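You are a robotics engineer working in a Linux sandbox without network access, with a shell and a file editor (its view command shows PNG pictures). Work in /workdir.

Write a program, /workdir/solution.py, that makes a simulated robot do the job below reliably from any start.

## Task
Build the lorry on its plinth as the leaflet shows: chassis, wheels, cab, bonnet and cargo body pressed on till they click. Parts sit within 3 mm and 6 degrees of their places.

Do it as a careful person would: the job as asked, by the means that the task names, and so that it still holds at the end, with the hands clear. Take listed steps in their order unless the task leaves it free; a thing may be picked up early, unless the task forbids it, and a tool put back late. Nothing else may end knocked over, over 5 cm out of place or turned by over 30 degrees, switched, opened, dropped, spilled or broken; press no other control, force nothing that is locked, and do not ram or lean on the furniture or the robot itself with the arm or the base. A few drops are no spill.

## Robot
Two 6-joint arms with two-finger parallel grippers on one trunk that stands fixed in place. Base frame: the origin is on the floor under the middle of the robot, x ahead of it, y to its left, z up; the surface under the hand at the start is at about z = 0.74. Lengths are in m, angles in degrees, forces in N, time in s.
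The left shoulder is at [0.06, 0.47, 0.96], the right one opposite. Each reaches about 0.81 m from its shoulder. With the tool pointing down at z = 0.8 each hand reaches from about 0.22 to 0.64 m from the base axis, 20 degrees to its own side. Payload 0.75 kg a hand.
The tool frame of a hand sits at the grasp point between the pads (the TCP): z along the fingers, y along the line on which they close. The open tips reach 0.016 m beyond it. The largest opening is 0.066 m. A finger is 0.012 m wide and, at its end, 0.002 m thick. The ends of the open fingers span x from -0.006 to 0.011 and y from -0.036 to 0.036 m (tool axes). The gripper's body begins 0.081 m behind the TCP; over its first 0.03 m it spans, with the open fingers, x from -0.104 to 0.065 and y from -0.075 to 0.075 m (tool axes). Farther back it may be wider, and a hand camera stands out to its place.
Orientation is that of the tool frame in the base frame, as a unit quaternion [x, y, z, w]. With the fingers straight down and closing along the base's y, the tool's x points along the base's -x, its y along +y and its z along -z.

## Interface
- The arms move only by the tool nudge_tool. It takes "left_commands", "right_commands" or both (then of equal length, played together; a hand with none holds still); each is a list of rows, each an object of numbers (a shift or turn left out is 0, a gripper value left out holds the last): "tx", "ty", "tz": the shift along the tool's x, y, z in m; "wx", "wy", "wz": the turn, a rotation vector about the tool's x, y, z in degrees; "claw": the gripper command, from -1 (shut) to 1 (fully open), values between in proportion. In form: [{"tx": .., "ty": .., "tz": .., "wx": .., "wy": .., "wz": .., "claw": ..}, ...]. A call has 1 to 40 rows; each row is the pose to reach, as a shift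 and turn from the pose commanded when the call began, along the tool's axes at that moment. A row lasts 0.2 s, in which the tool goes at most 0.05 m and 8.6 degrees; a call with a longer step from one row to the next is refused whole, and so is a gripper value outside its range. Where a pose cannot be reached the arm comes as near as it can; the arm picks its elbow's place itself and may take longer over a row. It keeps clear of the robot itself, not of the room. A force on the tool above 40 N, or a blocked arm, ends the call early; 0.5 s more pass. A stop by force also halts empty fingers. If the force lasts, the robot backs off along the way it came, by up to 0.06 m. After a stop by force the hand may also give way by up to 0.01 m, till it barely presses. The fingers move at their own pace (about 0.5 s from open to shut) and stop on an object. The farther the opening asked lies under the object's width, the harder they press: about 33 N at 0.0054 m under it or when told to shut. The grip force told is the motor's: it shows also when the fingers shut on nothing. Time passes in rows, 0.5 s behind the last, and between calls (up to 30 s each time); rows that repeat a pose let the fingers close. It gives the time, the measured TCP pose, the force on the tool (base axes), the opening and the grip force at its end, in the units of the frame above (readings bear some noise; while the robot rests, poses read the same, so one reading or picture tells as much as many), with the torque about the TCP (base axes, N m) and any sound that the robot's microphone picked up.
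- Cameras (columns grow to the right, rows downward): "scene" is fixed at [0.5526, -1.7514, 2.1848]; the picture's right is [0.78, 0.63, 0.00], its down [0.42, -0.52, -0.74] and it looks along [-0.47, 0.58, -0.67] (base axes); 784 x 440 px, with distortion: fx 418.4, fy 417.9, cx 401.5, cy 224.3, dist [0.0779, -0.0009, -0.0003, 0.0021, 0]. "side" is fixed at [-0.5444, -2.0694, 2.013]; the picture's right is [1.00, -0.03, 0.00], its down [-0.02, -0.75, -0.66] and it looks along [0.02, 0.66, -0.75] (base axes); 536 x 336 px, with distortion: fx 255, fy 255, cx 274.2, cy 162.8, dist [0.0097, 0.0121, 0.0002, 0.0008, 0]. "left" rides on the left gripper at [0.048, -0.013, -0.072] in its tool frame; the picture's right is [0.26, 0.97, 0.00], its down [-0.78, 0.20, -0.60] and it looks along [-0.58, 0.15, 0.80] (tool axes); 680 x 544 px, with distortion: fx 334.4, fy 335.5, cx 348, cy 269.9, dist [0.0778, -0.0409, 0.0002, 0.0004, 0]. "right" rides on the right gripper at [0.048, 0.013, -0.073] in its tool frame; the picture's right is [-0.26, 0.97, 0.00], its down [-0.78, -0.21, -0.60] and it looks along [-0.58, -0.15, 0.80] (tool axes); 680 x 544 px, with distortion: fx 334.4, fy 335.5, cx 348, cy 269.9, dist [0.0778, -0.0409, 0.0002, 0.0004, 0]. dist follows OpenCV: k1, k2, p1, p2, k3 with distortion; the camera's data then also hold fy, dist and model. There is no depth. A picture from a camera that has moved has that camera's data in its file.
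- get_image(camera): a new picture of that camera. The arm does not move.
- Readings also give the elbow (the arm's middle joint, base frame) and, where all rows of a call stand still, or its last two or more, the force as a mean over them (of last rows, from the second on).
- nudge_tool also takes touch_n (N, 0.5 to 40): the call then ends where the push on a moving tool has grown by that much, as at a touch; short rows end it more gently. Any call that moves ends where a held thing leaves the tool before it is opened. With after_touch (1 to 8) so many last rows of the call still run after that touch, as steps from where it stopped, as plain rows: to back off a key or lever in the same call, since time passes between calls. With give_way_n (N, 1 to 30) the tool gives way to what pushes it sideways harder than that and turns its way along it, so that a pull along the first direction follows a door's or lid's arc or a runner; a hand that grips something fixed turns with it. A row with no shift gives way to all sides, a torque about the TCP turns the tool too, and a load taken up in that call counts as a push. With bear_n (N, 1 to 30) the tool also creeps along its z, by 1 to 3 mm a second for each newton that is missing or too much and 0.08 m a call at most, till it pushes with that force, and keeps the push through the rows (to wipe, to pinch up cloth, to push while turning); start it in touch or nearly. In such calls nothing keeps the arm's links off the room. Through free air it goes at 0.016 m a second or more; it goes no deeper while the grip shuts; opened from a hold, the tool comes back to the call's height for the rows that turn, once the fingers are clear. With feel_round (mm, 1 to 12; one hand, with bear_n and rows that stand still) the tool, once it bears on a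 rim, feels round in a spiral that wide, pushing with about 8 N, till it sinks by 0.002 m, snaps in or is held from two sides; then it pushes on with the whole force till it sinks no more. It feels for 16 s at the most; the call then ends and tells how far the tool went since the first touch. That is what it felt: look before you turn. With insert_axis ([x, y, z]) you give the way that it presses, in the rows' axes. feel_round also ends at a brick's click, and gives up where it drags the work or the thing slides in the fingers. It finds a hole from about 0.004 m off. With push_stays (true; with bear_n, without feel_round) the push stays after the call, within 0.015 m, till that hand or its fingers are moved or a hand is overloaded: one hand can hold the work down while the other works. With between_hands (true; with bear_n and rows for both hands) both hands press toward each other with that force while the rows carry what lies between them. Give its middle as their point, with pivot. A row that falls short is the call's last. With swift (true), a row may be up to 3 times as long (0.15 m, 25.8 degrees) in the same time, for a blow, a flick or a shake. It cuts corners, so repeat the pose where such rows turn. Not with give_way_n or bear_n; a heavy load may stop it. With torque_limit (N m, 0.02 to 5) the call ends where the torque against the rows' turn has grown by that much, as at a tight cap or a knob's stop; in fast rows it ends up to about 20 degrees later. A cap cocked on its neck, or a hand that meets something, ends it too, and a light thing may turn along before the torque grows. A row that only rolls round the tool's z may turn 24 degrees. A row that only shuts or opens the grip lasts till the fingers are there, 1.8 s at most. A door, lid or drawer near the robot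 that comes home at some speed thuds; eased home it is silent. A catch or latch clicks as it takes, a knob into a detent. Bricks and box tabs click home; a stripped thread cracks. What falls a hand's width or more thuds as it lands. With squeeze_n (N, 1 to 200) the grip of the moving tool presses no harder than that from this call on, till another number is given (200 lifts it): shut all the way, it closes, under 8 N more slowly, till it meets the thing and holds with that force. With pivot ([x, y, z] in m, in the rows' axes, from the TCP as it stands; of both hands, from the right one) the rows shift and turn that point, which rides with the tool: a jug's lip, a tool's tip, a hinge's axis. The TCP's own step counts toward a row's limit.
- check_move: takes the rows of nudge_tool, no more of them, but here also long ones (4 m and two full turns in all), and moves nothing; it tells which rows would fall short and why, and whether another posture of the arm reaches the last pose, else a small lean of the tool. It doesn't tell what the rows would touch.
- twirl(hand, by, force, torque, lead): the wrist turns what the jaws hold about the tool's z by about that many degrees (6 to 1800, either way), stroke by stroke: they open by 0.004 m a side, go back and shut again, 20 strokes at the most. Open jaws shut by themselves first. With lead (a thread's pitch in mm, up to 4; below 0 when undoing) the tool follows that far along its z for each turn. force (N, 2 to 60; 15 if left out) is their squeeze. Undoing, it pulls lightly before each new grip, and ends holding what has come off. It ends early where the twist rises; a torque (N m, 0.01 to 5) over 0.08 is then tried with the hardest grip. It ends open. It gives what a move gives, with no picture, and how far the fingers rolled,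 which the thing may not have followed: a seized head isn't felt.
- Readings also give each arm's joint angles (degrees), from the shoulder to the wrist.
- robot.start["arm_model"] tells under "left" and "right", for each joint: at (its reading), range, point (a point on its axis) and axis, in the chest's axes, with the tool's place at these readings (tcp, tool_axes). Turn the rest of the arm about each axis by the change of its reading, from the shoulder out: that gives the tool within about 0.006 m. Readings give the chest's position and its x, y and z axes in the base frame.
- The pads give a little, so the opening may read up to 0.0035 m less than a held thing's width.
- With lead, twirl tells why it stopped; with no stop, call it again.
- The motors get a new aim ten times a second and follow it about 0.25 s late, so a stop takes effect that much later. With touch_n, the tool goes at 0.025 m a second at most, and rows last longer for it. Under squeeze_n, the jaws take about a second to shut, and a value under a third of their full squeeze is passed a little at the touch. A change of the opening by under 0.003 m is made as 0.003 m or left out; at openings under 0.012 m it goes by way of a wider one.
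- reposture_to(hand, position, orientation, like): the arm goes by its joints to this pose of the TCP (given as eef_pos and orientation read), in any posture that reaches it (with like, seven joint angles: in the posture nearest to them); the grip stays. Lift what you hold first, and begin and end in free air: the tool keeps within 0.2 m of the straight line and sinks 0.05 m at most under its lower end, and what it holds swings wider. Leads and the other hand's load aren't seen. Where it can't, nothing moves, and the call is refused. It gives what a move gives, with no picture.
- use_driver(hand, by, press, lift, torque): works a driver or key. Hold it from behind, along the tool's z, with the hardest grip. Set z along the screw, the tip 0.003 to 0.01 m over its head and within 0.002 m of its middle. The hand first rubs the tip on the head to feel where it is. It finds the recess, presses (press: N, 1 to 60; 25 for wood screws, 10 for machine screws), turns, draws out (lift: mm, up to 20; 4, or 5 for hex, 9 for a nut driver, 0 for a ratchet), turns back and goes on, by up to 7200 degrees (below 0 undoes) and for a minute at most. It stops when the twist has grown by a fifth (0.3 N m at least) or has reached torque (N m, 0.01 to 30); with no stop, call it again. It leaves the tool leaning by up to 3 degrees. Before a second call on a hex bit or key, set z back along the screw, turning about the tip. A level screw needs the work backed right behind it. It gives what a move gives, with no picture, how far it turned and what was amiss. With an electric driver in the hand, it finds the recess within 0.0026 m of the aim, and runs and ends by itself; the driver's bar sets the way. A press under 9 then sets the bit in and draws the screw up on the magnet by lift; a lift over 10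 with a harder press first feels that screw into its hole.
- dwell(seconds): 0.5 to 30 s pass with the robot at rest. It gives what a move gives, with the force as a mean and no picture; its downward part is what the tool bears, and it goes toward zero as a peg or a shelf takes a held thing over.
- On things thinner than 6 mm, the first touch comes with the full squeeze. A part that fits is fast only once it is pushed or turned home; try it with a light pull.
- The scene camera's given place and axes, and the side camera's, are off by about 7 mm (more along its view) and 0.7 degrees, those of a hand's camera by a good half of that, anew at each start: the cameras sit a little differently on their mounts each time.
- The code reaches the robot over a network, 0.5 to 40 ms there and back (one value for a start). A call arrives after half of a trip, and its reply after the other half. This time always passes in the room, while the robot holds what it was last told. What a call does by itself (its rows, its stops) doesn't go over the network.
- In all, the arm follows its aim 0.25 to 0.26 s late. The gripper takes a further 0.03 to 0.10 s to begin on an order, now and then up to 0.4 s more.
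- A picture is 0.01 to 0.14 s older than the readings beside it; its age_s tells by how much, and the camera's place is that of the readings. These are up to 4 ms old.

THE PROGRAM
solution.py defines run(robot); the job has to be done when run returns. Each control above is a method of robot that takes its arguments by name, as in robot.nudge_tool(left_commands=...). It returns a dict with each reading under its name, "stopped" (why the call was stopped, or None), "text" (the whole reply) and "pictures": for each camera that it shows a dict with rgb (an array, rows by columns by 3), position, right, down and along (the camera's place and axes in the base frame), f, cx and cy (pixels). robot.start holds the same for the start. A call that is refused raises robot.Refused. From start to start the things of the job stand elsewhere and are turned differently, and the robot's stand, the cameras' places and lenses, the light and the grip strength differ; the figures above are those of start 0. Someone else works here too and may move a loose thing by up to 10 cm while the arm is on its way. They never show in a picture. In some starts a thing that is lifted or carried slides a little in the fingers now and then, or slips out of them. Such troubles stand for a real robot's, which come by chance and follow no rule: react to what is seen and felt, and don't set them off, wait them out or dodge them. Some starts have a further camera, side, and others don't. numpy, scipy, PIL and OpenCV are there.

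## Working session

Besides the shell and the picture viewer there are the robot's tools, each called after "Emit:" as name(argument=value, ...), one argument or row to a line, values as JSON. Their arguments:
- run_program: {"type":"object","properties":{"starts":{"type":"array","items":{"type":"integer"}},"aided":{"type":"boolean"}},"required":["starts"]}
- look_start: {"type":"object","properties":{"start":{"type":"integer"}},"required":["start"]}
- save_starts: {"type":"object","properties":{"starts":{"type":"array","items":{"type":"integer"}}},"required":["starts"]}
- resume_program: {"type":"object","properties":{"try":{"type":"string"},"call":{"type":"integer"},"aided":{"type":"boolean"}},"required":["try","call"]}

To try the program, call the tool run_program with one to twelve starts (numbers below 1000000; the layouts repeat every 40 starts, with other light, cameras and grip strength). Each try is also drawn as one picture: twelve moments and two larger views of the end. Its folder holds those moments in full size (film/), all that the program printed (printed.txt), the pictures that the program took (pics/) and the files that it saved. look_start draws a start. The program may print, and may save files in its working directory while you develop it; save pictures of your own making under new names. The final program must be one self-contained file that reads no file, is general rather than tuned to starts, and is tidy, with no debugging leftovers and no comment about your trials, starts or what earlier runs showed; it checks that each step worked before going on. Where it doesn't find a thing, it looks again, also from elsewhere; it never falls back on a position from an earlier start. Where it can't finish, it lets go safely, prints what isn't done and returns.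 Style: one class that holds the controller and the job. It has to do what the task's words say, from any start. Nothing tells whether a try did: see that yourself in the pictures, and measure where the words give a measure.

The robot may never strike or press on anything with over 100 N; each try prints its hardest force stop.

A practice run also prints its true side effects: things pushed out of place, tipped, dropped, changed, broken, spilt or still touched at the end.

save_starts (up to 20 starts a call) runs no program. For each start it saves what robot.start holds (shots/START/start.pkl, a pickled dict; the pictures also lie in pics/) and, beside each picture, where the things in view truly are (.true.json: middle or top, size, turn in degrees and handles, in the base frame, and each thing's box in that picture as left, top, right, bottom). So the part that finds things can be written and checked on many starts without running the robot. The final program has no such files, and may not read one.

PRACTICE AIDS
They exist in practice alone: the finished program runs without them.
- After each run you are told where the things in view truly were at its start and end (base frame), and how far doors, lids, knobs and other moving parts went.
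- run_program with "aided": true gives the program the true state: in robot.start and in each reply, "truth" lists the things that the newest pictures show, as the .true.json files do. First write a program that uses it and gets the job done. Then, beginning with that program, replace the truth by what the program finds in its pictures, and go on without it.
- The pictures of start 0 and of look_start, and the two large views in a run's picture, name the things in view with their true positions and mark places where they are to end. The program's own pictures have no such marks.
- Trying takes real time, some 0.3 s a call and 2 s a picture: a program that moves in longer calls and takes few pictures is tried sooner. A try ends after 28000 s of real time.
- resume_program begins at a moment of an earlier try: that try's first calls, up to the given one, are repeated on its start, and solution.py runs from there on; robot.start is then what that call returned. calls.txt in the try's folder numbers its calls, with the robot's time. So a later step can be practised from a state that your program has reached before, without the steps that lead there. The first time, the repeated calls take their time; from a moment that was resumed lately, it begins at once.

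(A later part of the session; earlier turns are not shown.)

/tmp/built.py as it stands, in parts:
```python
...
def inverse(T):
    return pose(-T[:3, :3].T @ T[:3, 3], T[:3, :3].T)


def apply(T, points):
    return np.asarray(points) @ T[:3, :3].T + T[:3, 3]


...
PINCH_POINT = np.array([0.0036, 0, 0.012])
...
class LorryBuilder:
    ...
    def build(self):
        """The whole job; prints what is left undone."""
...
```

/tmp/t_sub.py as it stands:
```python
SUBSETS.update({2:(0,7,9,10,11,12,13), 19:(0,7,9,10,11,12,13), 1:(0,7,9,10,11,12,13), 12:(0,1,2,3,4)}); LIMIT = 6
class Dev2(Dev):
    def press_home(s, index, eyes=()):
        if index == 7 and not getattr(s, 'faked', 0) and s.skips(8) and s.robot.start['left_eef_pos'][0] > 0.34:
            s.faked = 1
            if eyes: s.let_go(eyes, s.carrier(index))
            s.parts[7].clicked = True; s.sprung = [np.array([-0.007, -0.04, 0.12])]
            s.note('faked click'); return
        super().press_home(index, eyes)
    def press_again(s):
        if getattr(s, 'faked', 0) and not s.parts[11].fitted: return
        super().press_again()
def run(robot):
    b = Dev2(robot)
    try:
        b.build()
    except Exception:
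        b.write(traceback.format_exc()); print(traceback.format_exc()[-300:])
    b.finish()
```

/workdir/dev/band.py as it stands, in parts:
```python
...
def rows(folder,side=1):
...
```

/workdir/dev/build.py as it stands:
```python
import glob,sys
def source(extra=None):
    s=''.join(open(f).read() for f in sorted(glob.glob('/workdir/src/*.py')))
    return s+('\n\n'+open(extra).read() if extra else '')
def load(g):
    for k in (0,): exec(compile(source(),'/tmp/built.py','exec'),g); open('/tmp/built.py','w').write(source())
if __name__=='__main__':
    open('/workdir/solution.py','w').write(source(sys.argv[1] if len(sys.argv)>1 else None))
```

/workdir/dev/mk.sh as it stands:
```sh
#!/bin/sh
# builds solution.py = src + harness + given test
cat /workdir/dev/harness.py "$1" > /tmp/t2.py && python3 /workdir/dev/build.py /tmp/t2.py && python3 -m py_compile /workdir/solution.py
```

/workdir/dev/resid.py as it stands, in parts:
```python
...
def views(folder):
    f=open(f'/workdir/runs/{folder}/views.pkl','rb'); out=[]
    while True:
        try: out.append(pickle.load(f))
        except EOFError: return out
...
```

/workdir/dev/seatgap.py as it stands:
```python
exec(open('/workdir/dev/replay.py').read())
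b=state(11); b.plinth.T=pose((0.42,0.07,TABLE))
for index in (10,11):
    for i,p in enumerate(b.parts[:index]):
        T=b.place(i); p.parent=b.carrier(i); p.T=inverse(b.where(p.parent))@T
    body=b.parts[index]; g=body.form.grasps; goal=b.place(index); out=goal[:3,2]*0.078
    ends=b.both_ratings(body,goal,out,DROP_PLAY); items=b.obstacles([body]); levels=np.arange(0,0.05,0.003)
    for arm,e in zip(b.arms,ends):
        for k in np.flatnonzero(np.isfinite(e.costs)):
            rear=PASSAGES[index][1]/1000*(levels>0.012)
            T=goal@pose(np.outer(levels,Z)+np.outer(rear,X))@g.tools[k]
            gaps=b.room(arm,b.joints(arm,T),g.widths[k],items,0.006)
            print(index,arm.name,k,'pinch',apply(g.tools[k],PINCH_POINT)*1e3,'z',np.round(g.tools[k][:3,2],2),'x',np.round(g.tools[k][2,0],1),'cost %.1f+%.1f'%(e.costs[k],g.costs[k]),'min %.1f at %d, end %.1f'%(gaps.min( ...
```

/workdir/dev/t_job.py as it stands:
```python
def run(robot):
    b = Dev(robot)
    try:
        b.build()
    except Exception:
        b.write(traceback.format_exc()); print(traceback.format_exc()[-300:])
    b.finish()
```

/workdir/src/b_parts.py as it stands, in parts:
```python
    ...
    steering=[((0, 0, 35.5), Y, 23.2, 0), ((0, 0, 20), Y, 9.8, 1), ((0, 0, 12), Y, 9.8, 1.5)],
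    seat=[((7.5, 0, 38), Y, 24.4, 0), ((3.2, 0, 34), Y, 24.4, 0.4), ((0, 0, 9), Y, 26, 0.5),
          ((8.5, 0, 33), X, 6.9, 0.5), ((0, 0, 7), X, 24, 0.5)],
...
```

```bash
cd /workdir && grep -n "def finger_solids" -A22 src/d_arm.py; grep -n "PINCH_POINT =" -B3 -A6 src/*.py; cat dev/replay.py; dev/py seatgap.py
```

```text
125:def finger_solids():
126-    """One finger, with y counted outward from its tip's inner face."""
127-    cuts = [((-1.4, 8.6), (-0.1, 1.9), 15.7), ((-19.1, 17.9), (5, 23.3), -32), ((-26, 24.5), (6.5, 26), -41),
128-            ((-27, 27.5), (7, 26.5), -48), ((-24, 23), (7.5, 26.5), -55), ((-24, 23), (7.5, 26.5), -78)]
129-    rings = [box(x, y, (z, z), 'finger')[0] for x, y, z in cuts]
130-    return [(a, b, 'finger') for a, b in zip(rings, rings[1:])]
131-
132-
133-def hand_solids():
134-    """Rail, motor, housing, camera and wrist."""
135-    return [box((-27, 25), span(78), (-101, -77), 'finger'), box((-40, 20), span(22), (-135, -101), 'finger'),
136-            box((-112, -40), span(23), (-138, -95), 'finger'), box((36, 68), span(26), (-93, -77), 'finger'),
137-            box((50, 68), span(26), (-77, -62), 'finger'), box(span(38), span(38), (-215, -135), 'finger')]
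138-
139-
140-def skin(solids, spacing):
141-    """Points all over the faces of four-sided solids, in metres."""
142-    points = []
143-    for a, b, _ in solids:
144-        sizes = [max(np.linalg.norm(r[j] - r[0]) for r in (a, b)) for j in (1, 3)] + [np.linalg.norm(b[0] - a[0])]
145-        grid = np.stack(np.meshgrid(*[np.linspace(0, 1, int(size / spacing) + 2) for size in sizes]), -1).reshape(-1, 3)
146-        u, v, w = grid[(grid % 1 == 0).any(1)].T[..., None]
147-        low, high = (r[0] + u * (r[1] - r[0]) + v * (r[3] - r[0]) for r in (a, b))
src/d_arm.py-7-JOINT_LOW, JOINT_HIGH = np.array([-100, -95, 22, -140, 9, -170]), np.array([120, 68, 165, 140, 122, 170])
src/d_arm.py-8-JOINT_ZERO = np.array([0, 0.09, -0.11, 0, 0.04, -0.06])
src/d_arm.py-9-FULL_OPENING = 0.066
src/d_arm.py:10:PINCH_POINT = np.array([0.0036, 0, 0.012])
src/d_arm.py-11-TIP_CORNERS = np.array([[x, y, 0.0157] for x in (-0.0014, 0.0086) for y in (-0.002, 0.002)])
src/d_arm.py-12-TIP = TIP_CORNERS.mean(0)
src/d_arm.py-13-# How far each joint gives under load, in degrees per N m.
src/d_arm.py-14-COMPLIANCE = np.array([0.39, 0.145, 0.18, 0.8, 0.32, 4.5])
src/d_arm.py-15-# The share of its aim's lead that a joint makes up in one call while it sticks.
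src/d_arm.py-16-CREEPING = np.array([0.045, 0.025, 0.08, 0.06, 0.06, 0.06])
"""offline: rebuild the survey state from a run's raw.pkl"""
import pickle,glob,os,sys,time
sys.path.insert(0,'/workdir/dev')
import build; build.load(globals())
from truth import truth
np.set_printoptions(precision=2,suppress=True,linewidth=200)
RUNS={int(d.split('start')[1]):d for d in sorted(glob.glob('/workdir/runs/009_start*')+glob.glob('/workdir/runs/01[0-3]_start*')) if os.path.exists(d+'/raw.pkl')}
def replay(start,folder=None):
    raw=pickle.load(open((folder or RUNS[start])+'/raw.pkl','rb'))
    class R:
        start=raw[0][2]
        def get_image(s,camera):
            c,p,r=raw.pop(0); assert c==camera; b.read(r); return {'pictures':{c:p}}
    b=LorryBuilder(R()); b.face=lambda *a,**k:None; b.park=lambda *a,**k:None
    return b,b.survey()
def overlay(b,view,scale=1,only=None,crop=None):
    items,owners=b.scene(view)
    im=cv2.resize(np.clip(view.rgb,0,255).astype(np.uint8),None,fx=scale,fy=scale,interpolation=cv2.INTER_CUBIC)
    ch=[i for i,o in enumerate(owners) if o is not None and (only is None or any(o is x for x in only))]
    if ch:
        e=outline(view,items,ch,2.0)
        for u,v in (e.uv+.5)*scale-.5: cv2.circle(im,(int(round(u)),int(round(v))),0,(255,0,255),-1)
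    return im
def sheet(ims,cols,name):
    h=max(i.shape[0] for i in ims); w=max(i.shape[1] for i in ims)
    ims=[cv2.copyMakeBorder(i,0,h-i.shape[0],0,w-i.shape[1],0) for i in ims]
    ims+= [np.zeros_like(ims[0])]*(-len(ims)%cols)
    cv2.imwrite(name,np.vstack([np.hstack(ims[k:k+cols]) for k in range(0,len(ims),cols)])[...,::-1])
def crop(b,view,body,size=300,dots=True,pad=1.25):
    P=apply(inverse(b.camera(view))@b.where(body),np.vstack(body.form.corners)); uv=pixels(view,P); c=(uv.min(0)+uv.max(0))/2; h=np.ptp(uv,axis=0).max()/2*pad+4
    k=size/(2*h); M=np.array([[k,0,-k*(c[0]-h)],[0,k,-k*(c[1]-h)]]); im=cv2.warpAffine(view.rgb,M,(size,size),flags=cv2.INTER_CUBIC)
    im=(255*np.clip(im/255,0,1)**0.7).astype(np.uint8); items,owners=b.scene(view)
    if dots:
        e=outline(view,items,[i for i,o in enumerate(owners) if o is body],max(1.0,5/k))
        for u,v in e.uv@M[:,:2].T+M[:,2]: cv2.circle(im,(int(round(u)),int(round(v))),1,(255,0,255),-1)
    return im
def state(s):
    """survey state with the parts found (cached)"""
    f=f'/workdir/dev/cache/state{s}.pkl'; os.makedirs('/workdir/dev/cache',exist_ok=True)
    if not os.path.exists(f):
        b,views=replay(s); b.parts=[b.add_body(k) for k,*_ in STEPS]
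        for p,T in zip(b.parts,pickle.load(open(f'/tmp/found{s}.pkl','rb'))): p.T,p.found=T,True
        pickle.dump(dict(T=[x.T for x in b.bodies],cal=[a.calibration for a in b.arms],reply=b.reply),open(f,'wb'))
    d=pickle.load(open(f,'rb'))
    class R: start=d['reply']
    b=LorryBuilder(R())
    for k,T in zip(['left mat','right mat','plinth']+[x[0] for x in STEPS],d['T']): x=b.add_body(k); x.T,x.found=T,True
    b.mats,b.plinth,b.parts=b.bodies[:2],b.bodies[2],b.bodies[3:]
    for a,c in zip(b.arms,d['cal']): a.calibration=np.r_[c,np.zeros(24-len(c))]
    for _,T in b.furniture: T[:2,3]=b.mats[0].T[:2,3]
    return b
10 left 138 pinch [ 3.2  0.  34. ] z [ 0.71  0.   -0.71] x -0.7 cost 3.4+0.4 min -2.5 at 15, end 0.4
10 left 139 pinch [ 3.2  0.  34. ] z [ 0.61  0.   -0.79] x -0.6 cost 3.5+0.4 min -2.5 at 15, end 0.1
10 left 185 pinch [ 3.2  0.  34. ] z [ 0.79  0.   -0.61] x 0.8 cost 2.5+0.4 min -2.5 at 15, end 1.6
10 left 186 pinch [ 3.2  0.  34. ] z [ 0.71  0.   -0.71] x 0.7 cost 3.0+0.4 min -2.5 at 15, end 0.8
10 left 187 pinch [ 3.2  0.  34. ] z [ 0.61  0.   -0.79] x 0.6 cost 3.2+0.4 min -2.5 at 15, end 0.3
10 left 188 pinch [ 3.2  0.  34. ] z [ 0.5   0.   -0.87] x 0.5 cost 3.1+0.4 min -2.5 at 15, end 0.3
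10 right 138 pinch [ 3.2  0.  34. ] z [ 0.71  0.   -0.71] x -0.7 cost 3.7+0.4 min -2.5 at 15, end 0.3
10 right 139 pinch [ 3.2  0.  34. ] z [ 0.61  0.   -0.79] x -0.6 cost 4.0+0.4 min -2.5 at 15, end 0.1
10 right 185 pinch [ 3.2  0.  34. ] z [ 0.79  0.   -0.61] x 0.8 cost 2.8+0.4 min -2.5 at 15, end 1.6
10 right 186 pinch [ 3.2  0.  34. ] z [ 0.71  0.   -0.71] x 0.7 cost 3.3+0.4 min -2.5 at 15, end 0.8
10 right 187 pinch [ 3.2  0.  34. ] z [ 0.61  0.   -0.79] x 0.6 cost 3.7+0.4 min -2.5 at 15, end 0.3
10 right 188 pinch [ 3.2  0.  34. ] z [ 0.5   0.   -0.87] x 0.5 cost 3.9+0.4 min -2.5 at 15, end 0.3
11 left 138 pinch [ 3.2  0.  34. ] z [ 0.71  0.   -0.71] x -0.7 cost 3.4+0.4 min -2.5 at 15, end 0.3
11 left 139 pinch [ 3.2  0.  34. ] z [ 0.61  0.   -0.79] x -0.6 cost 3.4+0.4 min -2.5 at 15, end 0.1
11 left 185 pinch [ 3.2  0.  34. ] z [ 0.79  0.   -0.61] x 0.8 cost 2.5+0.4 min -2.5 at 15, end 1.6
11 left 186 pinch [ 3.2  0.  34. ] z [ 0.71  0.   -0.71] x 0.7 cost 3.0+0.4 min -2.5 at 15, end 0.8
11 left 187 pinch [ 3.2  0.  34. ] z [ 0.61  0.   -0.79] x 0.6 cost 3.2+0.4 min -2.5 at 15, end 0.3
11 left 188 pinch [ 3.2  0.  34. ] z [ 0.5   0.   -0.87] x 0.5 cost 3.1+0.4 min -2.5 at 15, end 0.3
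11 right 185 pinch [ 3.2  0.  34. ] z [ 0.79  0.   -0.61] x 0.8 cost 3.9+0.4 min -2.5 at 15, end 1.6
11 right 186 pinch [ 3.2  0.  34. ] z [ 0.71  0.   -0.71] x 0.7 cost 5.2+0.4 min -2.5 at 15, end 0.8
```

```bash
cd /workdir && cat dev/snap.py; cat > /tmp/p5.py <<'EOF'
import pickle,glob,sys
import build; build.load(globals())
np.set_printoptions(precision=1,suppress=True,linewidth=220)
for d in sorted(glob.glob('/workdir/runs/03[23]_start*')):
    f=open(d+'/views.pkl','rb'); rows=[]; k=0
    while True:
        try: name,pic,snap,tag=pickle.load(f)
        except Exception: break
        k+=1
        if 'seat' in tag:
            i=int(tag.split()[0]); kind,T,found,parent=snap['bodies'][3+i]
            if parent in('left','right'):
                rows.append((i,k,parent,apply(inverse(T),PINCH_POINT)*1e3,inverse(T)[:3,2],inverse(T)[:3,0]))
            else: rows.append(None)
    for a,b in zip(rows,rows[1:]+[None]):
        if a and not b and abs(a[3][2]-34)<3 and a[3][0]<6: print(d[-12:],a[0],a[1],a[2],a[3],'lean %.0f'%np.degrees(np.arctan2(a[4][0],-a[4][2])),'spin',180*(a[5][2]>0))
EOF
dev/py /tmp/p5.py
```

```text
"""offline: load a logged view (vNNN.pkl) with the state that the program had before it"""
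from replay import *
_B={}
def load(folder,k):
    f=open(f'/workdir/runs/{folder}/views.pkl','rb')
    for _ in range(k): name,pic,snap,tag=pickle.load(f)
    files=sorted((p for p in glob.glob(f'/workdir/runs/{folder}/pics/*.png') if '/000_' not in p),key=lambda p:int(os.path.basename(p).split('_')[0]))
    pic['rgb']=cv2.imread(files[k-1])[...,::-1].copy()
    class R:
        start=snap['reply']
        def dwell(s,seconds): return s.start
        def get_image(s,camera): return {'pictures':{camera:pic}}
    if 'b' not in _B: _B['b']=LorryBuilder(R())
    b=_B['b']; b.robot=R(); b.read(R.start); b.bodies=[]; b.covariance=np.eye(48)
    for a in b.arms: a.held=None
    for kind,T,found,parent in snap['bodies']:
        x=b.add_body(kind); x.T,x.found=T.copy(),found; parent=2 if parent=='plinth' else parent; x.fitted=isinstance(parent,int); x.sure=found
        x.parent=None if parent is None else b.bodies[parent] if isinstance(parent,int) else getattr(b,parent)
        if parent in('left','right'): x.parent.held=x
    b.mats,b.plinth,b.parts=b.bodies[:2],b.bodies[2] if len(b.bodies)>2 else None,b.bodies[3:]
    c=snap['cov']; c=c if len(c)==len(b.covariance) else np.insert(c,[18]*6+[36]*6,1e-6); b.covariance=np.float64(c); b.covariance=np.diag(b.covariance) if b.covariance.ndim==1 else b.covariance
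    for a,c in zip(b.arms,snap['cal']): a.calibration=np.r_[c,np.zeros(24-len(c))]
    for _,T in b.furniture: T[:2,3]=b.mats[0].T[:2,3]
    arm=getattr(b,name)
    return b,arm,b.look([arm])[0],tag
s/032_start1 10 90 left [ 2.7 -0.3 35.9] lean 31 spin 180
s/032_start1 11 111 left [ 3.1 -0.2 36.2] lean 31 spin 180
/032_start19 10 73 left [ 3.6 -0.1 35.3] lean 30 spin 180
/032_start19 11 94 left [ 3.  -0.3 34.3] lean 30 spin 180
s/032_start2 10 78 left [ 3.6 -0.5 34.4] lean 30 spin 180
s/032_start2 11 99 left [ 3.5  0.  35.7] lean 30 spin 180
/033_start40 10 187 left [ 2.5 -0.5 34.6] lean 30 spin 180
/033_start40 11 218 left [ 3.9  0.2 34.8] lean 34 spin 180
/033_start40 11 251 left [ 3.7  0.3 33.6] lean 35 spin 0
/033_start40 11 275 left [ 3.4 -0.7 34.1] lean 32 spin 180
/033_start45 10 174 left [ 2.5 -0.3 33.7] lean 30 spin 180
/033_start45 11 190 left [ 2.8 -0.4 34.4] lean 30 spin 180
/033_start49 10 180 left [ 3.2 -0.4 35.5] lean 30 spin 180
/033_start49 11 196 left [ 2.3 -0.4 35.6] lean 30 spin 180
/033_start55 10 187 left [ 3.5 -0.4 34.1] lean 30 spin 180
/033_start55 11 207 right [ 1.6  0.5 34.1] lean 50 spin 180
/033_start55 11 225 right [ 2.3  0.5 35.2] lean 47 spin 180
/033_start56 10 187 left [ 2.7 -0.7 33.5] lean 31 spin 180
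/033_start56 11 214 right [ 4.  -0.1 34.9] lean 43 spin 180
/033_start57 10 178 left [ 3.4  0.1 35.4] lean 31 spin 180
/033_start57 11 205 right [ 3.6 -0.1 33.4] lean 45 spin 180
```

```bash
cd /workdir && sed -i 's/((3.2, 0, 34), Y, 24.4, 0.4)/((2.4, 0, 34), Y, 24.4, 0.4)/' src/b_parts.py && (echo "SUBSETS.update({3:(0,1,2,3,4), 8:(0,1,2,3,4), 0:(0,7,9,10,11), 15:(0,7,9,10,11), 5:(0,15,16,17,18,19), 20:(0,15,16,17,18,19)}); LIMIT = 5"; cat dev/t_job.py) > /tmp/t_sub.py; sh dev/mk.sh /tmp/t_sub.py; awk 'length>120' src/*.py | grep -v '# dev'
```

```text
(no output)
```

Emit:
run_program(
  starts=[3,8,0,15,5,20],
  aided=true,
)

```text
start 3: the program ran to its end; ended at 770 s after 489 calls; force stops 0; side effects: none; picture: runs/034_start3/film.png
truly, at the start (base frame, m): slate plinth middle [0.362, 0.045, 0.768], turned -89.0 degrees; lorry engine middle [0.433, 0.502, 0.763], turned -167.0 degrees; lorry radiator middle [0.265, 0.483, 0.77], turned -7.0 degrees; lorry seat middle [0.443, 0.436, 0.77], turned 100.0 degrees; lorry seat middle [0.392, 0.429, 0.77], turned 152.0 degrees; steering column middle [0.391, 0.288, 0.767], turned 71.0 degrees; lorry windscreen middle [0.5, -0.253, 0.767], turned -90.0 degrees; cab roof middle [0.478, -0.131, 0.756], turned -90.0 degrees; lorry fuel tank middle [0.482, 0.443, 0.763], turned -90.0 degrees; oil drum middle [0.402, -0.144, 0.769], turned 48.0 degrees; oil drum middle [0.42, -0.303, 0.769], turned -130.0 degrees; tailgate middle [0.458, -0.253, 0.761], turned -90.0 degrees; lorry chassis middle [0.365, 0.188, 0.764], turned 91.0 degrees; lorry cab middle [0.478, 0.335, 0.787], turned -90.0 degrees; lorry bonnet middle [0.327, 0.351, 0.773], turned -90.0 degrees; cargo body middle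 [0.272, -0.108, 0.772], turned -91.0 degrees
truly, at the end (base frame, m): slate plinth middle [0.388, 0.056, 0.768], turned -88.0 degrees; lorry engine middle [0.433, 0.502, 0.763], turned -167.0 degrees; lorry radiator middle [0.265, 0.483, 0.77], turned -7.0 degrees; lorry seat middle [0.443, 0.436, 0.77], turned 101.0 degrees; lorry seat middle [0.392, 0.429, 0.77], turned 152.0 degrees; steering column middle [0.391, 0.288, 0.767], turned 71.0 degrees; lorry windscreen middle [0.5, -0.253, 0.767], turned -90.0 degrees; cab roof middle [0.478, -0.131, 0.756], turned -90.0 degrees; lorry fuel tank middle [0.482, 0.443, 0.763], turned -90.0 degrees; oil drum middle [0.402, -0.144, 0.769], turned 48.0 degrees; oil drum middle [0.42, -0.303, 0.769], turned -130.0 degrees; tailgate middle [0.458, -0.253, 0.761], turned -90.0 degrees; lorry chassis middle [0.386, 0.056, 0.79], turned -88.0 degrees; lorry cab middle [0.478, 0.335, 0.787], turned -90.0 degrees; lorry bonnet middle [0.327, 0.351, 0.773], turned -90.0 degrees; cargo body middle [0.272, -0.108, 0.772], turned -91.0 degrees
Not done: step 6 (radiator), step 7 (engine), step 8 (cab), step 9 (bonnet), step 10 (steering), step 11 (seat), step 12 (seat), step 13 (windscreen), step 14 (roof), step 15 (tank), step 16 (cargo), step 17 (drum), step 18 (drum), step 19 (wheel), step 20 (tailgate)

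start 8: the program ran to its end; ended at 759 s after 495 calls; force stops 0; side effects: none; picture: runs/034_start8/film.png
truly, at the start (base frame, m): slate plinth middle [0.477, 0.054, 0.768], turned -90.0 degrees; lorry engine middle [0.312, 0.331, 0.765], turned 105.0 degrees; lorry radiator middle [0.332, 0.387, 0.77], turned -90.0 degrees; lorry seat middle [0.528, 0.465, 0.77], turned -7.0 degrees; lorry seat middle [0.464, 0.522, 0.753], turned -93.0 degrees; steering column middle [0.498, 0.291, 0.767], turned -10.0 degrees; lorry windscreen middle [0.59, -0.234, 0.767], turned -91.0 degrees; cab roof middle [0.569, -0.112, 0.756], turned -91.0 degrees; lorry fuel tank middle [0.582, 0.443, 0.763], turned -90.0 degrees; oil drum middle [0.488, -0.056, 0.769], turned -103.0 degrees; oil drum middle [0.478, -0.315, 0.769], turned 37.0 degrees; tailgate middle [0.548, -0.233, 0.761], turned -91.0 degrees; lorry chassis middle [0.458, 0.217, 0.764], turned -90.0 degrees; lorry cab middle [0.578, 0.335, 0.787], turned -90.0 degrees; lorry bonnet middle [0.427, 0.351, 0.773], turned -90.0 degrees; cargo body middle [0.363, -0.111, 0.772], turned -91.0 degrees
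truly, at the end (base frame, m): slate plinth middle [0.475, 0.076, 0.768], turned -89.0 degrees; lorry engine middle [0.312, 0.331, 0.765], turned 105.0 degrees; lorry radiator middle [0.332, 0.387, 0.77], turned -90.0 degrees; lorry seat middle [0.528, 0.465, 0.77], turned -7.0 degrees; lorry seat middle [0.464, 0.522, 0.753], turned -93.0 degrees; steering column middle [0.498, 0.291, 0.767], turned -10.0 degrees; lorry windscreen middle [0.59, -0.234, 0.767], turned -91.0 degrees; cab roof middle [0.569, -0.112, 0.756], turned -91.0 degrees; lorry fuel tank middle [0.582, 0.443, 0.763], turned -90.0 degrees; oil drum middle [0.488, -0.056, 0.769], turned -103.0 degrees; oil drum middle [0.478, -0.315, 0.769], turned 37.0 degrees; tailgate middle [0.548, -0.233, 0.761], turned -91.0 degrees; lorry chassis middle [0.473, 0.076, 0.79], turned -89.0 degrees; lorry cab middle [0.578, 0.335, 0.787], turned -90.0 degrees; lorry bonnet middle [0.427, 0.351, 0.773], turned -90.0 degrees; cargo body middle [0.363, -0.111, 0.772], turned -91.0 degrees
Not done: step 6 (radiator), step 7 (engine), step 8 (cab), step 9 (bonnet), step 10 (steering), step 11 (seat), step 12 (seat), step 13 (windscreen), step 14 (roof), step 15 (tank), step 16 (cargo), step 17 (drum), step 18 (drum), step 19 (wheel), step 20 (tailgate)

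start 0: the program ran to its end; ended at 1100 s after 835 calls; force stops 0; side effects: none; picture: runs/034_start0/film.png
truly, at the start (base frame, m): slate plinth middle [0.505, 0.102, 0.768], turned -92.0 degrees; lorry engine middle [0.388, 0.367, 0.765], turned -90.0 degrees; lorry radiator middle [0.382, 0.437, 0.77], turned -90.0 degrees; lorry seat middle [0.558, 0.507, 0.77], turned -90.0 degrees; lorry seat middle [0.558, 0.445, 0.77], turned -90.0 degrees; steering column middle [0.471, 0.552, 0.759], turned -15.0 degrees; lorry windscreen middle [0.635, -0.176, 0.767], turned -85.0 degrees; cab roof middle [0.602, -0.057, 0.756], turned -85.0 degrees; lorry fuel tank middle [0.632, 0.493, 0.763], turned -90.0 degrees; oil drum middle [0.504, -0.059, 0.769], turned -134.0 degrees; oil drum middle [0.339, -0.225, 0.769], turned -103.0 degrees; tailgate middle [0.593, -0.18, 0.761], turned -85.0 degrees; lorry chassis middle [0.508, 0.267, 0.764], turned -90.0 degrees; lorry cab middle [0.628, 0.385, 0.787], turned -90.0 degrees; lorry bonnet middle [0.477, 0.401, 0.773], turned -90.0 degrees; cargo body middle [0.397, -0.078, 0.772], turned -85.0 degrees
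truly, at the end (base frame, m): slate plinth middle [0.508, 0.106, 0.768], turned -92.0 degrees; lorry engine middle [0.388, 0.367, 0.765], turned -90.0 degrees; lorry radiator middle [0.382, 0.437, 0.77], turned -90.0 degrees; lorry seat middle [0.489, 0.127, 0.829], turned -92.0 degrees; lorry windscreen middle [0.636, -0.172, 0.767], turned -85.0 degrees; cab roof middle [0.603, -0.053, 0.756], turned -85.0 degrees; lorry fuel tank middle [0.632, 0.493, 0.763], turned -90.0 degrees; oil drum middle [0.505, -0.055, 0.769], turned -134.0 degrees; oil drum middle [0.341, -0.221, 0.769], turned -103.0 degrees; tailgate middle [0.595, -0.176, 0.761], turned -85.0 degrees; lorry chassis middle [0.506, 0.106, 0.79], turned -92.0 degrees; lorry cab middle [0.477, 0.106, 0.838], turned -92.0 degrees; lorry bonnet middle [0.477, 0.401, 0.773], turned -90.0 degrees; cargo body middle [0.399, -0.074, 0.772], turned -85.0 degrees; lorry wheel middle [0.392, 0.503, 0.774], turned 149.0 degrees; lorry wheel middle [0.482, 0.503, 0.774], turned 149.0 degrees
Not done: step 2 (wheel), step 3 (wheel), step 4 (wheel), step 5 (wheel), step 6 (radiator), step 7 (engine), step 9 (bonnet), step 13 (windscreen), step 14 (roof), step 15 (tank), step 16 (cargo), step 17 (drum), step 18 (drum), step 19 (wheel), step 20 (tailgate)

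start 15: the program ran to its end; ended at 987 s after 735 calls; force stops 0; side effects: none; picture: runs/034_start15/film.png
truly, at the start (base frame, m): slate plinth middle [0.513, 0.04, 0.768], turned -85.0 degrees; lorry engine middle [0.389, 0.304, 0.765], turned -89.0 degrees; lorry radiator middle [0.375, 0.381, 0.77], turned 39.0 degrees; lorry seat middle [0.412, 0.513, 0.752], turned -19.0 degrees; lorry seat middle [0.586, 0.406, 0.77], turned -60.0 degrees; steering column middle [0.527, 0.32, 0.767], turned -93.0 degrees; lorry windscreen middle [0.638, -0.253, 0.767], turned -89.0 degrees; cab roof middle [0.614, -0.132, 0.756], turned -89.0 degrees; lorry fuel tank middle [0.63, 0.436, 0.763], turned -89.0 degrees; oil drum middle [0.5, -0.085, 0.769], turned 158.0 degrees; oil drum middle [0.611, -0.391, 0.769], turned 79.0 degrees; tailgate middle [0.596, -0.254, 0.761], turned -89.0 degrees; lorry chassis middle [0.512, 0.207, 0.764], turned -89.0 degrees; lorry cab middle [0.629, 0.328, 0.787], turned -89.0 degrees; lorry bonnet middle [0.462, 0.328, 0.773], turned -87.0 degrees; cargo body middle [0.408, -0.137, 0.772], turned -89.0 degrees
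truly, at the end (base frame, m): slate plinth middle [0.516, 0.069, 0.768], turned -85.0 degrees; lorry windscreen middle [0.639, -0.249, 0.767], turned -89.0 degrees; cab roof middle [0.614, -0.128, 0.756], turned -89.0 degrees; lorry fuel tank middle [0.63, 0.437, 0.763], turned -89.0 degrees; oil drum middle [0.499, -0.082, 0.769], turned 158.0 degrees; oil drum middle [0.612, -0.387, 0.769], turned 80.0 degrees; tailgate middle [0.597, -0.25, 0.761], turned -89.0 degrees; lorry chassis middle [0.514, 0.069, 0.79], turned -85.0 degrees; lorry bonnet middle [0.462, 0.328, 0.773], turned -87.0 degrees; cargo body middle [0.408, -0.135, 0.772], turned -89.0 degrees; lorry wheel middle [0.48, 0.443, 0.775], turned 13.0 degrees; lorry wheel middle [0.381, -0.365, 0.775], turned 2.0 degrees; lorry wheel middle [0.474, -0.363, 0.775], turned 179.0 degrees; lorry wheel middle [0.521, -0.252, 0.757], turned 137.0 degrees; chassis parts board middle [0.511, 0.316, 0.753], turned -88.0 degrees; body parts board middle [0.499, -0.234, 0.753], turned -89.0 degrees
Not done: step 2 (wheel), step 3 (wheel), step 4 (wheel), step 5 (wheel), step 6 (radiator), step 7 (engine), step 9 (bonnet), step 13 (windscreen), step 14 (roof), step 15 (tank), step 16 (cargo), step 17 (drum), step 18 (drum), step 19 (wheel), step 20 (tailgate)

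start 5: the program ran to its end; ended at 745 s after 542 calls; force stops 0; side effects: none; picture: runs/034_start5/film.png
truly, at the start (base frame, m): slate plinth middle [0.4, 0.106, 0.768], turned -94.0 degrees; lorry engine middle [0.267, 0.415, 0.765], turned 78.0 degrees; lorry radiator middle [0.383, 0.549, 0.762], turned 7.0 degrees; lorry seat middle [0.477, 0.524, 0.77], turned -55.0 degrees; lorry seat middle [0.459, 0.432, 0.77], turned -45.0 degrees; steering column middle [0.458, 0.373, 0.767], turned -90.0 degrees; lorry windscreen middle [0.549, -0.204, 0.767], turned -88.0 degrees; cab roof middle [0.522, -0.083, 0.756], turned -88.0 degrees; lorry fuel tank middle [0.532, 0.493, 0.763], turned -90.0 degrees; oil drum middle [0.452, -0.076, 0.769], turned -115.0 degrees; oil drum middle [0.266, -0.22, 0.769], turned 68.0 degrees; tailgate middle [0.507, -0.206, 0.761], turned -88.0 degrees; lorry chassis middle [0.408, 0.267, 0.764], turned -90.0 degrees; lorry cab middle [0.528, 0.385, 0.787], turned -90.0 degrees; lorry bonnet middle [0.377, 0.401, 0.773], turned -90.0 degrees; cargo body middle [0.284, -0.067, 0.772], turned -2.0 degrees
truly, at the end (base frame, m): slate plinth middle [0.4, 0.106, 0.768], turned -94.0 degrees; lorry engine middle [0.267, 0.415, 0.765], turned 78.0 degrees; lorry radiator middle [0.383, 0.549, 0.762], turned 7.0 degrees; lorry seat middle [0.477, 0.524, 0.77], turned -55.0 degrees; lorry seat middle [0.459, 0.432, 0.77], turned -45.0 degrees; steering column middle [0.458, 0.373, 0.767], turned -90.0 degrees; lorry windscreen middle [0.549, -0.204, 0.767], turned -88.0 degrees; cab roof middle [0.522, -0.083, 0.756], turned -88.0 degrees; lorry fuel tank middle [0.532, 0.493, 0.763], turned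 -90.0 degrees; oil drum middle [0.452, 0.124, 0.835], turned -63.0 degrees; oil drum middle [0.449, 0.08, 0.835], turned 156.0 degrees; tailgate middle [0.54, 0.096, 0.827], turned -94.0 degrees; lorry chassis middle [0.398, 0.107, 0.79], turned -94.0 degrees; lorry cab middle [0.528, 0.385, 0.787], turned -90.0 degrees; lorry bonnet middle [0.377, 0.401, 0.773], turned -90.0 degrees; cargo body middle [0.485, 0.1, 0.822], turned -94.0 degrees
Setback: no clear way
Not done: step 2 (wheel), step 3 (wheel), step 4 (wheel), step 5 (wheel), step 6 (radiator), step 7 (engine), step 8 (cab), step 9 (bonnet), step 10 (steering), step 11 (seat), step 12 (seat), step 13 (windscreen), step 14 (roof), step 15 (tank)

start 20: the program ran to its end; ended at 1067 s after 746 calls; force stops 0; side effects: none; picture: runs/034_start20/film.png
truly, at the start (base frame, m): slate plinth middle [0.564, 0.053, 0.768], turned -84.0 degrees; lorry engine middle [0.42, 0.307, 0.765], turned 145.0 degrees; lorry radiator middle [0.432, 0.387, 0.77], turned -90.0 degrees; lorry seat middle [0.469, 0.547, 0.747], turned -173.0 degrees; lorry seat middle [0.591, 0.457, 0.77], turned 133.0 degrees; steering column middle [0.608, 0.323, 0.767], turned -90.0 degrees; lorry windscreen middle [0.7, -0.253, 0.767], turned -90.0 degrees; cab roof middle [0.667, -0.097, 0.756], turned -178.0 degrees; lorry fuel tank middle [0.682, 0.443, 0.763], turned -90.0 degrees; oil drum middle [0.563, -0.102, 0.769], turned -63.0 degrees; oil drum middle [0.508, -0.226, 0.769], turned 40.0 degrees; tailgate middle [0.658, -0.253, 0.761], turned -90.0 degrees; lorry chassis middle [0.558, 0.217, 0.764], turned -90.0 degrees; lorry cab middle [0.678, 0.335, 0.787], turned -90.0 degrees; lorry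 bonnet middle [0.527, 0.351, 0.773], turned -90.0 degrees; cargo body middle [0.472, -0.133, 0.772], turned -90.0 degrees
truly, at the end (base frame, m): slate plinth middle [0.564, 0.053, 0.768], turned -84.0 degrees; lorry engine middle [0.42, 0.307, 0.765], turned 145.0 degrees; lorry radiator middle [0.432, 0.387, 0.77], turned -90.0 degrees; lorry seat middle [0.591, 0.457, 0.77], turned 133.0 degrees; lorry windscreen middle [0.702, -0.25, 0.767], turned -91.0 degrees; cab roof middle [0.671, -0.094, 0.756], turned -179.0 degrees; oil drum middle [0.612, 0.08, 0.835], turned -4.0 degrees; oil drum middle [0.616, 0.037, 0.835], turned 141.0 degrees; tailgate middle [0.66, -0.25, 0.761], turned -91.0 degrees; lorry chassis middle [0.562, 0.053, 0.79], turned -84.0 degrees; lorry cab middle [0.678, 0.335, 0.787], turned -90.0 degrees; lorry bonnet middle [0.527, 0.351, 0.773], turned -90.0 degrees; cargo body middle [0.649, 0.063, 0.822], turned -84.0 degrees; lorry wheel middle [0.442, 0.453, 0.774], turned 149.0 degrees; lorry wheel middle [0.532, 0.453, 0.774], turned 149.0 degrees; lorry wheel middle [0.441, -0.358, 0.775], turned 0.0 degrees
Not done: step 2 (wheel), step 3 (wheel), step 4 (wheel), step 5 (wheel), step 6 (radiator), step 7 (engine), step 8 (cab), step 9 (bonnet), step 10 (steering), step 11 (seat), step 12 (seat), step 13 (windscreen), step 14 (roof), step 15 (tank), step 19 (wheel), step 20 (tailgate)
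```

```bash
cd /workdir; for s in 3 8 0 15 5 20; do echo "== $s"; grep -E "SETBACK|result|plan |: tow|: found|push back|again|heard: " runs/034_start$s/log.txt | grep -v judge | cut -c1-200; done
```

```text
== 3
   98 0 chassis: plan left 0.3 regrasp False hands 0 [-9.1 -0.  29.4] [179.6   0.   11.8]
  #89 nudge_ l n3 [-1.9 -2.5  4.8] F[ 0.4 -0.4 19.3] w39.2 g33 head pan, tilt: [16.7, 62.7] | heard: snap
  187 0 chassis: result [0.1 0.7 0.3] score 0.65 click True 
  187 1 wheel: tow left 0.3 [26.  -0.7  0. ] [-0.   0.  -1.7]
  240 1 wheel: found [ 0.2  3.2 -0. ] [0.  0.  1.3]
  240 1 wheel: plan left 1.7 regrasp False hands 0 [12.4  0.  -2. ] [ -0.  -97.5  -0. ]
  #198 nudge_ l n3 [-1.3 -2.8  8.7] F[-1.4 25.6 10.9] w52.0 g33 head pan, tilt: [16.7, 62.7] | heard: snap
  357 1 wheel: result [0.4 0.1 1.8] score 0.52 click True 
  357 2 wheel: plan left 0.7 regrasp False hands 0 [-11.4   0.    5.1] [ 0.  97.5  0. ]
  #283 nudge_ l n3 [10.5  1.8 -3.9] F[-4.7 21.9  6.4] w51.8 g33 head pan, tilt: [16.7, 62.7] | heard: snap
  477 2 wheel: result [0.1 0.2 0.1] score 0.58 click True 
  477 3 wheel: plan right 1.5 regrasp False hands 0 [-9.7  0.   7.9] [  0.  112.5   0. ]
  #361 nudge_ r n3 [ 4.4 -4.3  0.7] F[  1.  -16.7   1.5] w52.0 g32 head pan, tilt: [16.7, 62.7] | heard: snap
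  593 3 wheel: result [0.1 0.  0.2] score 0.62 click True 
  593 4 wheel: tow left 0.4 [0.3 8.2 0.1] [-0.   0.   1.9]
  643 4 wheel: found [ 0.2  1.3 -0.1] [ 0.  -0.  -1.6]
  643 4 wheel: plan right 1.1 regrasp False hands 0 [10.7 -0.   6.6] [-142.8   -0.   109.6]
  #475 nudge_ r n3 [ -0.9 -13.1  11.4] F[ -1.2 -16.4   7.4] w52.0 g34 head pan, tilt: [16.7, 62.7] | heard: snap
  761 4 wheel: result [0.3 0.2 0.6] score 0.61 click True 
== 8
   93 0 chassis: plan left 0.7 regrasp False hands 0 [-10.6  -0.   28.7] [178.5   0.   23.5]
  #92 nudge_ l n3 [-4.2 -0.9  5.2] F[ 5.9 -5.3 19.3] w39.3 g29 heard: snap
  185 0 chassis: result [0.2 0.8 0.5] score 0.63 click True 
  185 1 wheel: plan left 0.7 regrasp False hands 0 [-10.7   0.    6.6] [  0. 105.   0.]
  #168 nudge_ l n3 [4.6 5.4 3.5] F[ 0.  29.3 11.1] w50.4 g29 heard: snap
  298 1 wheel: result [0.7 0.1 0.4] score 0.60 click True 
  298 2 wheel: plan left 0.8 regrasp False hands 0 [-10.7   0.    6.6] [  0. 105.   0.]
  #251 nudge_ l n3 [10.8  4.2 -0.3] F[-2.  22.7  8.2] w51.9 g29 heard: snap
  403 2 wheel: result [0.2 0.2 0.8] score 0.67 click True 
  403 3 wheel: plan right 1.2 regrasp False hands 0 [-8.6  0.   9.1] [  0. 120.   0.]
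  #329 nudge_ r n3 [ 2.5 -4.8  4.6] F[ -1.2 -29.4   9.3] w52.2 g29 heard: snap
  512 3 wheel: result [ 0.2 -0.   0.3] score 0.52 click True 
  512 4 wheel: tow left 0.7 [-105.6   20.5    0.2] [-0.  -0.   0.1]
  569 4 wheel: found [ 5.9  5.  -0.3] [-0.  0.  0.]
  569 4 wheel: plan right 1.1 regrasp False hands 0 [ 9.7 -0.   7.9] [-149.7   -0.   100. ]
  #455 nudge_ r n3 [ -3.4 -21.8  16.4] F[  4.3 -11.    9.2] w52.2 g29 heard: snap
  694 4 wheel: result [ 0.4 -0.   0.4] score 0.68 click True 
  694 end: push back left [[-1.6, -1.4, -0.1], [0.1, -0.3, 0.7]] [ 99.7 -12.9   0. ] [-0.   0.   0.1]
  759 end: found [-2.5  9.6  0. ] [0.  0.  1.4]
== 0
  203 0 chassis: plan left 0.5 regrasp False hands 0 [-2.   0.  30.4] [  0.  172.5   0. ]
  #163 nudge_ l n3 [ 1.6 -1.2  4.2] F[ 3.5 -2.3 21. ] w39.4 g33 heard: snap
  285 0 chassis: result [0.5 0.3 0.7] score 0.63 click True 
  285 7 cab: tow left 0.5 [-122.1   -4.3   -0.1] [0.  0.  2.2]
  345 7 cab: found [7.5 4.8 0.1] [-0.  -0.  -0.3]
  345 7 cab: plan left 1.0 regrasp False hands 0 [-25.5  -3.6  46. ] [127.3 127.3   0. ]
  #271 nudge_ l n3 [-2.5 -1.1  3.7] F[ 2.   0.7 21.3] w0.0 g23 heard: snap
  450 7 cab: result [0.4 0.5 0.6] score 0.60 click True 
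  450 9 steering: plan left 1.4 regrasp False hands 0 [-0.4 -0.  48. ] [-178.5   -0.    23.5]
  557 9 steering: result [0.8 0.5 1.6] score 0.42 click False 
  557 10 seat: plan left 7.5 regrasp True hands 0 [11.1  0.  50. ] [  0. 180.   0.]
  607 10 seat: plan left 3.8 regrasp False hands 0 [-6.7 -0.  42.6] [173.9   0.   46.6]
  725 10 seat: result [0.4 0.5 1.7] score 0.60 click False 
  725 11 seat: plan left 6.0 regrasp False hands 0 [-6.7 -0.  42.6] [173.9   0.   46.6]
  955 11 seat: result [ 0.3 -0.   1.7] score 0.50 click False 
  955 end: push back left [[-1.5, -1.6, -0.6], [inf, inf, inf]] [115.6  -3.9   0. ] [-0.  -0.  -1.6]
 1010 end: found [ 1.2  3.4 -0.1] [ 0.  -0.   0.3]
== 15
  205 0 chassis: plan left 1.2 regrasp False hands 0 [-11.9  -0.   27.7] [176.5   0.   35.1]
  #140 nudge_ l n3 [-2.7 -1.6  5. ] F[ 6.3 -4.  15.8] w39.3 g33 heard: snap
  268 0 chassis: result [0.5 0.5 0.5] score 0.68 click True 
  268 7 cab: tow left 1.1 [-132.1   32.4   -0.1] [-0.  -0.  -5.6]
  334 7 cab: found [7.4 6.6 0. ] [0.  0.  1.9]
  334 7 cab: plan left 1.0 regrasp False hands 0 [-0.   6.6 45.7] [ 119.3 -119.3   15.7]
  #264 nudge_ l n3 [-0.6  3.6  4. ] F[ 3.3 -3.  15.6] w59.3 g33 heard: snap
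  420 7 cab: result [0.1 0.2 0.2] score 0.64 click True 
  420 9 steering: plan left 2.5 regrasp False hands 0 [-1.3  0.  48. ] [  0.  157.5   0. ]
  529 9 steering: result [0.4 0.2 0.3] score 0.42 click False 
  529 10 seat: plan left 3.9 regrasp False hands 0 [-6.7 -0.  42.6] [173.9   0.   46.6]
  649 10 seat: result [ 0.8 -1.9  1.8] score 0.57 click False 
  649 11 seat: plan left 9.9 regrasp False hands 2 [-10.  -0.  32.] [135.3   0.  118.7]
  848 11 seat: result [ 0.2 -0.5  1.2] score 0.53 click False 
  848 end: push back left [[-1.5, -1.6, -0.6], [-0.3, -0.8, -0.1]] [125.3 -12.3   0. ] [-0.   0.   3.7]
  906 end: found [ 5.  12.7 -0.1] [-0.  -0.  -0.1]
== 5
   97 0 chassis: plan left 0.3 regrasp False hands 0 [-0.4  0.  30. ] [  0. 180.   0.]
  #109 nudge_ l n3 [0.6 1.8 4. ] F[ 2.9 -2.8 17.8] w39.2 g33 heard: snap
  195 0 chassis: result [0.5 0.2 0.8] score 0.64 click True 
  195 15 cargo: plan left 1.0 regrasp False hands 0 [-3.6 48.2 41. ] [180.   0.   0.]
  #190 nudge_ l n3 [-0.9  4.3  6.3] F[ 2.5 -3.4 23.1] w0.0 g26 heard: snap
  292 15 cargo: result [0.9 0.9 0.4] score 0.68 click True 
  292 16 drum: plan left 1.6 regrasp False hands 0 [-2.9  0.  42.2] [  0. 150.   0.]
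  354 16 drum: result [0.3 1.3 1.2] score 0.67 click False 
  354 17 drum: plan left 3.0 regrasp False hands 0 [-5.9  0.  41. ] [  0. 135.   0.]
  422 17 drum: result [0.4 1.  1.2] score 0.64 click False 
  422 18 wheel: plan right 5.3 regrasp True hands 0 [-3.6 -0.  12. ] [180.   0.   0.]
  476 18 wheel: plan left 1.2 regrasp False hands 0 [ 0.4  0.  14.5] [  0. 165.   0.]
  #395 nudge_ l n3 [10.9  5.6 11.8] F[ 5.  -4.5 11.8] w51.4 g32 heard: snap
  555 18 wheel: result [ 0.2 -0.   0.9] score 0.57 click True 
  555 19 tailgate: plan right 5.4 regrasp False hands 1 [-0.  -4.4 30.7] [-105.7  105.7   35.9]
  584 19 tailgate: SETBACK RuntimeError('no clear way') 
  639 19 tailgate: plan left 2.1 regrasp False hands 0 [ 0.  21.3 31.5] [114.9 114.9 -22.9]
  729 19 tailgate: result [0.4 0.2 1.1] score 0.52 click False 
== 20
  241 0 chassis: plan left 1.8 regrasp False hands 0 [-13.1  -0.   26.6] [173.9   0.   46.6]
  #165 nudge_ l n3 [-5.8 -5.2  7.8] F[ 5.4 -4.2 20.6] w39.4 g33 heard: snap
  302 0 chassis: result [0.5 0.5 0.4] score 0.67 click True 
  302 15 cargo: plan left 2.7 regrasp False hands 0 [-58.   11.   42.9] [ 100.8 -100.8   41.8]
  #252 nudge_ l n3 [9.8 9.2 7.5] F[ 8.7 -5.1 22.6] w0.0 g24 heard: snap
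  412 15 cargo: result [0.3 0.7 0.3] score 0.63 click True 
  412 16 drum: plan left 4.1 regrasp False hands 0 [-4.4  0.  41.7] [  0.  142.5   0. ]
  474 16 drum: result [0.2 1.3 1.1] score 0.72 click False 
  474 17 drum: plan right 8.2 regrasp True hands 0 [ 2.   0.  42.4] [  0.  172.5   0. ]
  534 17 drum: plan left 4.5 regrasp False hands 0 [-5.9  0.  41. ] [  0. 135.   0.]
  603 17 drum: result [0.3 1.3 1.2] score 0.67 click False 
  625 18 wheel: plan right 39.1 regrasp True hands 0 [-3.6 -0.  12. ] [180.   0.   0.]
  668 18 wheel: plan right 39.1 regrasp True hands 0 [ 2.   0.  12.4] [  0.  172.5   0. ]
  716 18 wheel: plan right 39.6 regrasp True hands 0 [-3.6 -0.  12. ] [180.   0.   0.]
  760 18 wheel: plan right 39.6 regrasp True hands 0 [-7.9 -0.  11.7] [176.5   0.   35.1]
  809 18 wheel: plan right 39.7 regrasp True hands 0 [ 1.3 -0.  14.5] [-176.5   -0.    35.1]
  861 18 wheel: plan right 39.7 regrasp True hands 0 [ 2.   0.  12.4] [  0.  172.5   0. ]
  910 18 wheel: plan right 40.0 regrasp True hands 0 [-2.9  0.  14.2] [  0. 150.   0.]
  944 18 wheel: plan right 40.1 regrasp True hands 0 [ 6.6  0.  10.7] [  -0. -165.   -0.]
```

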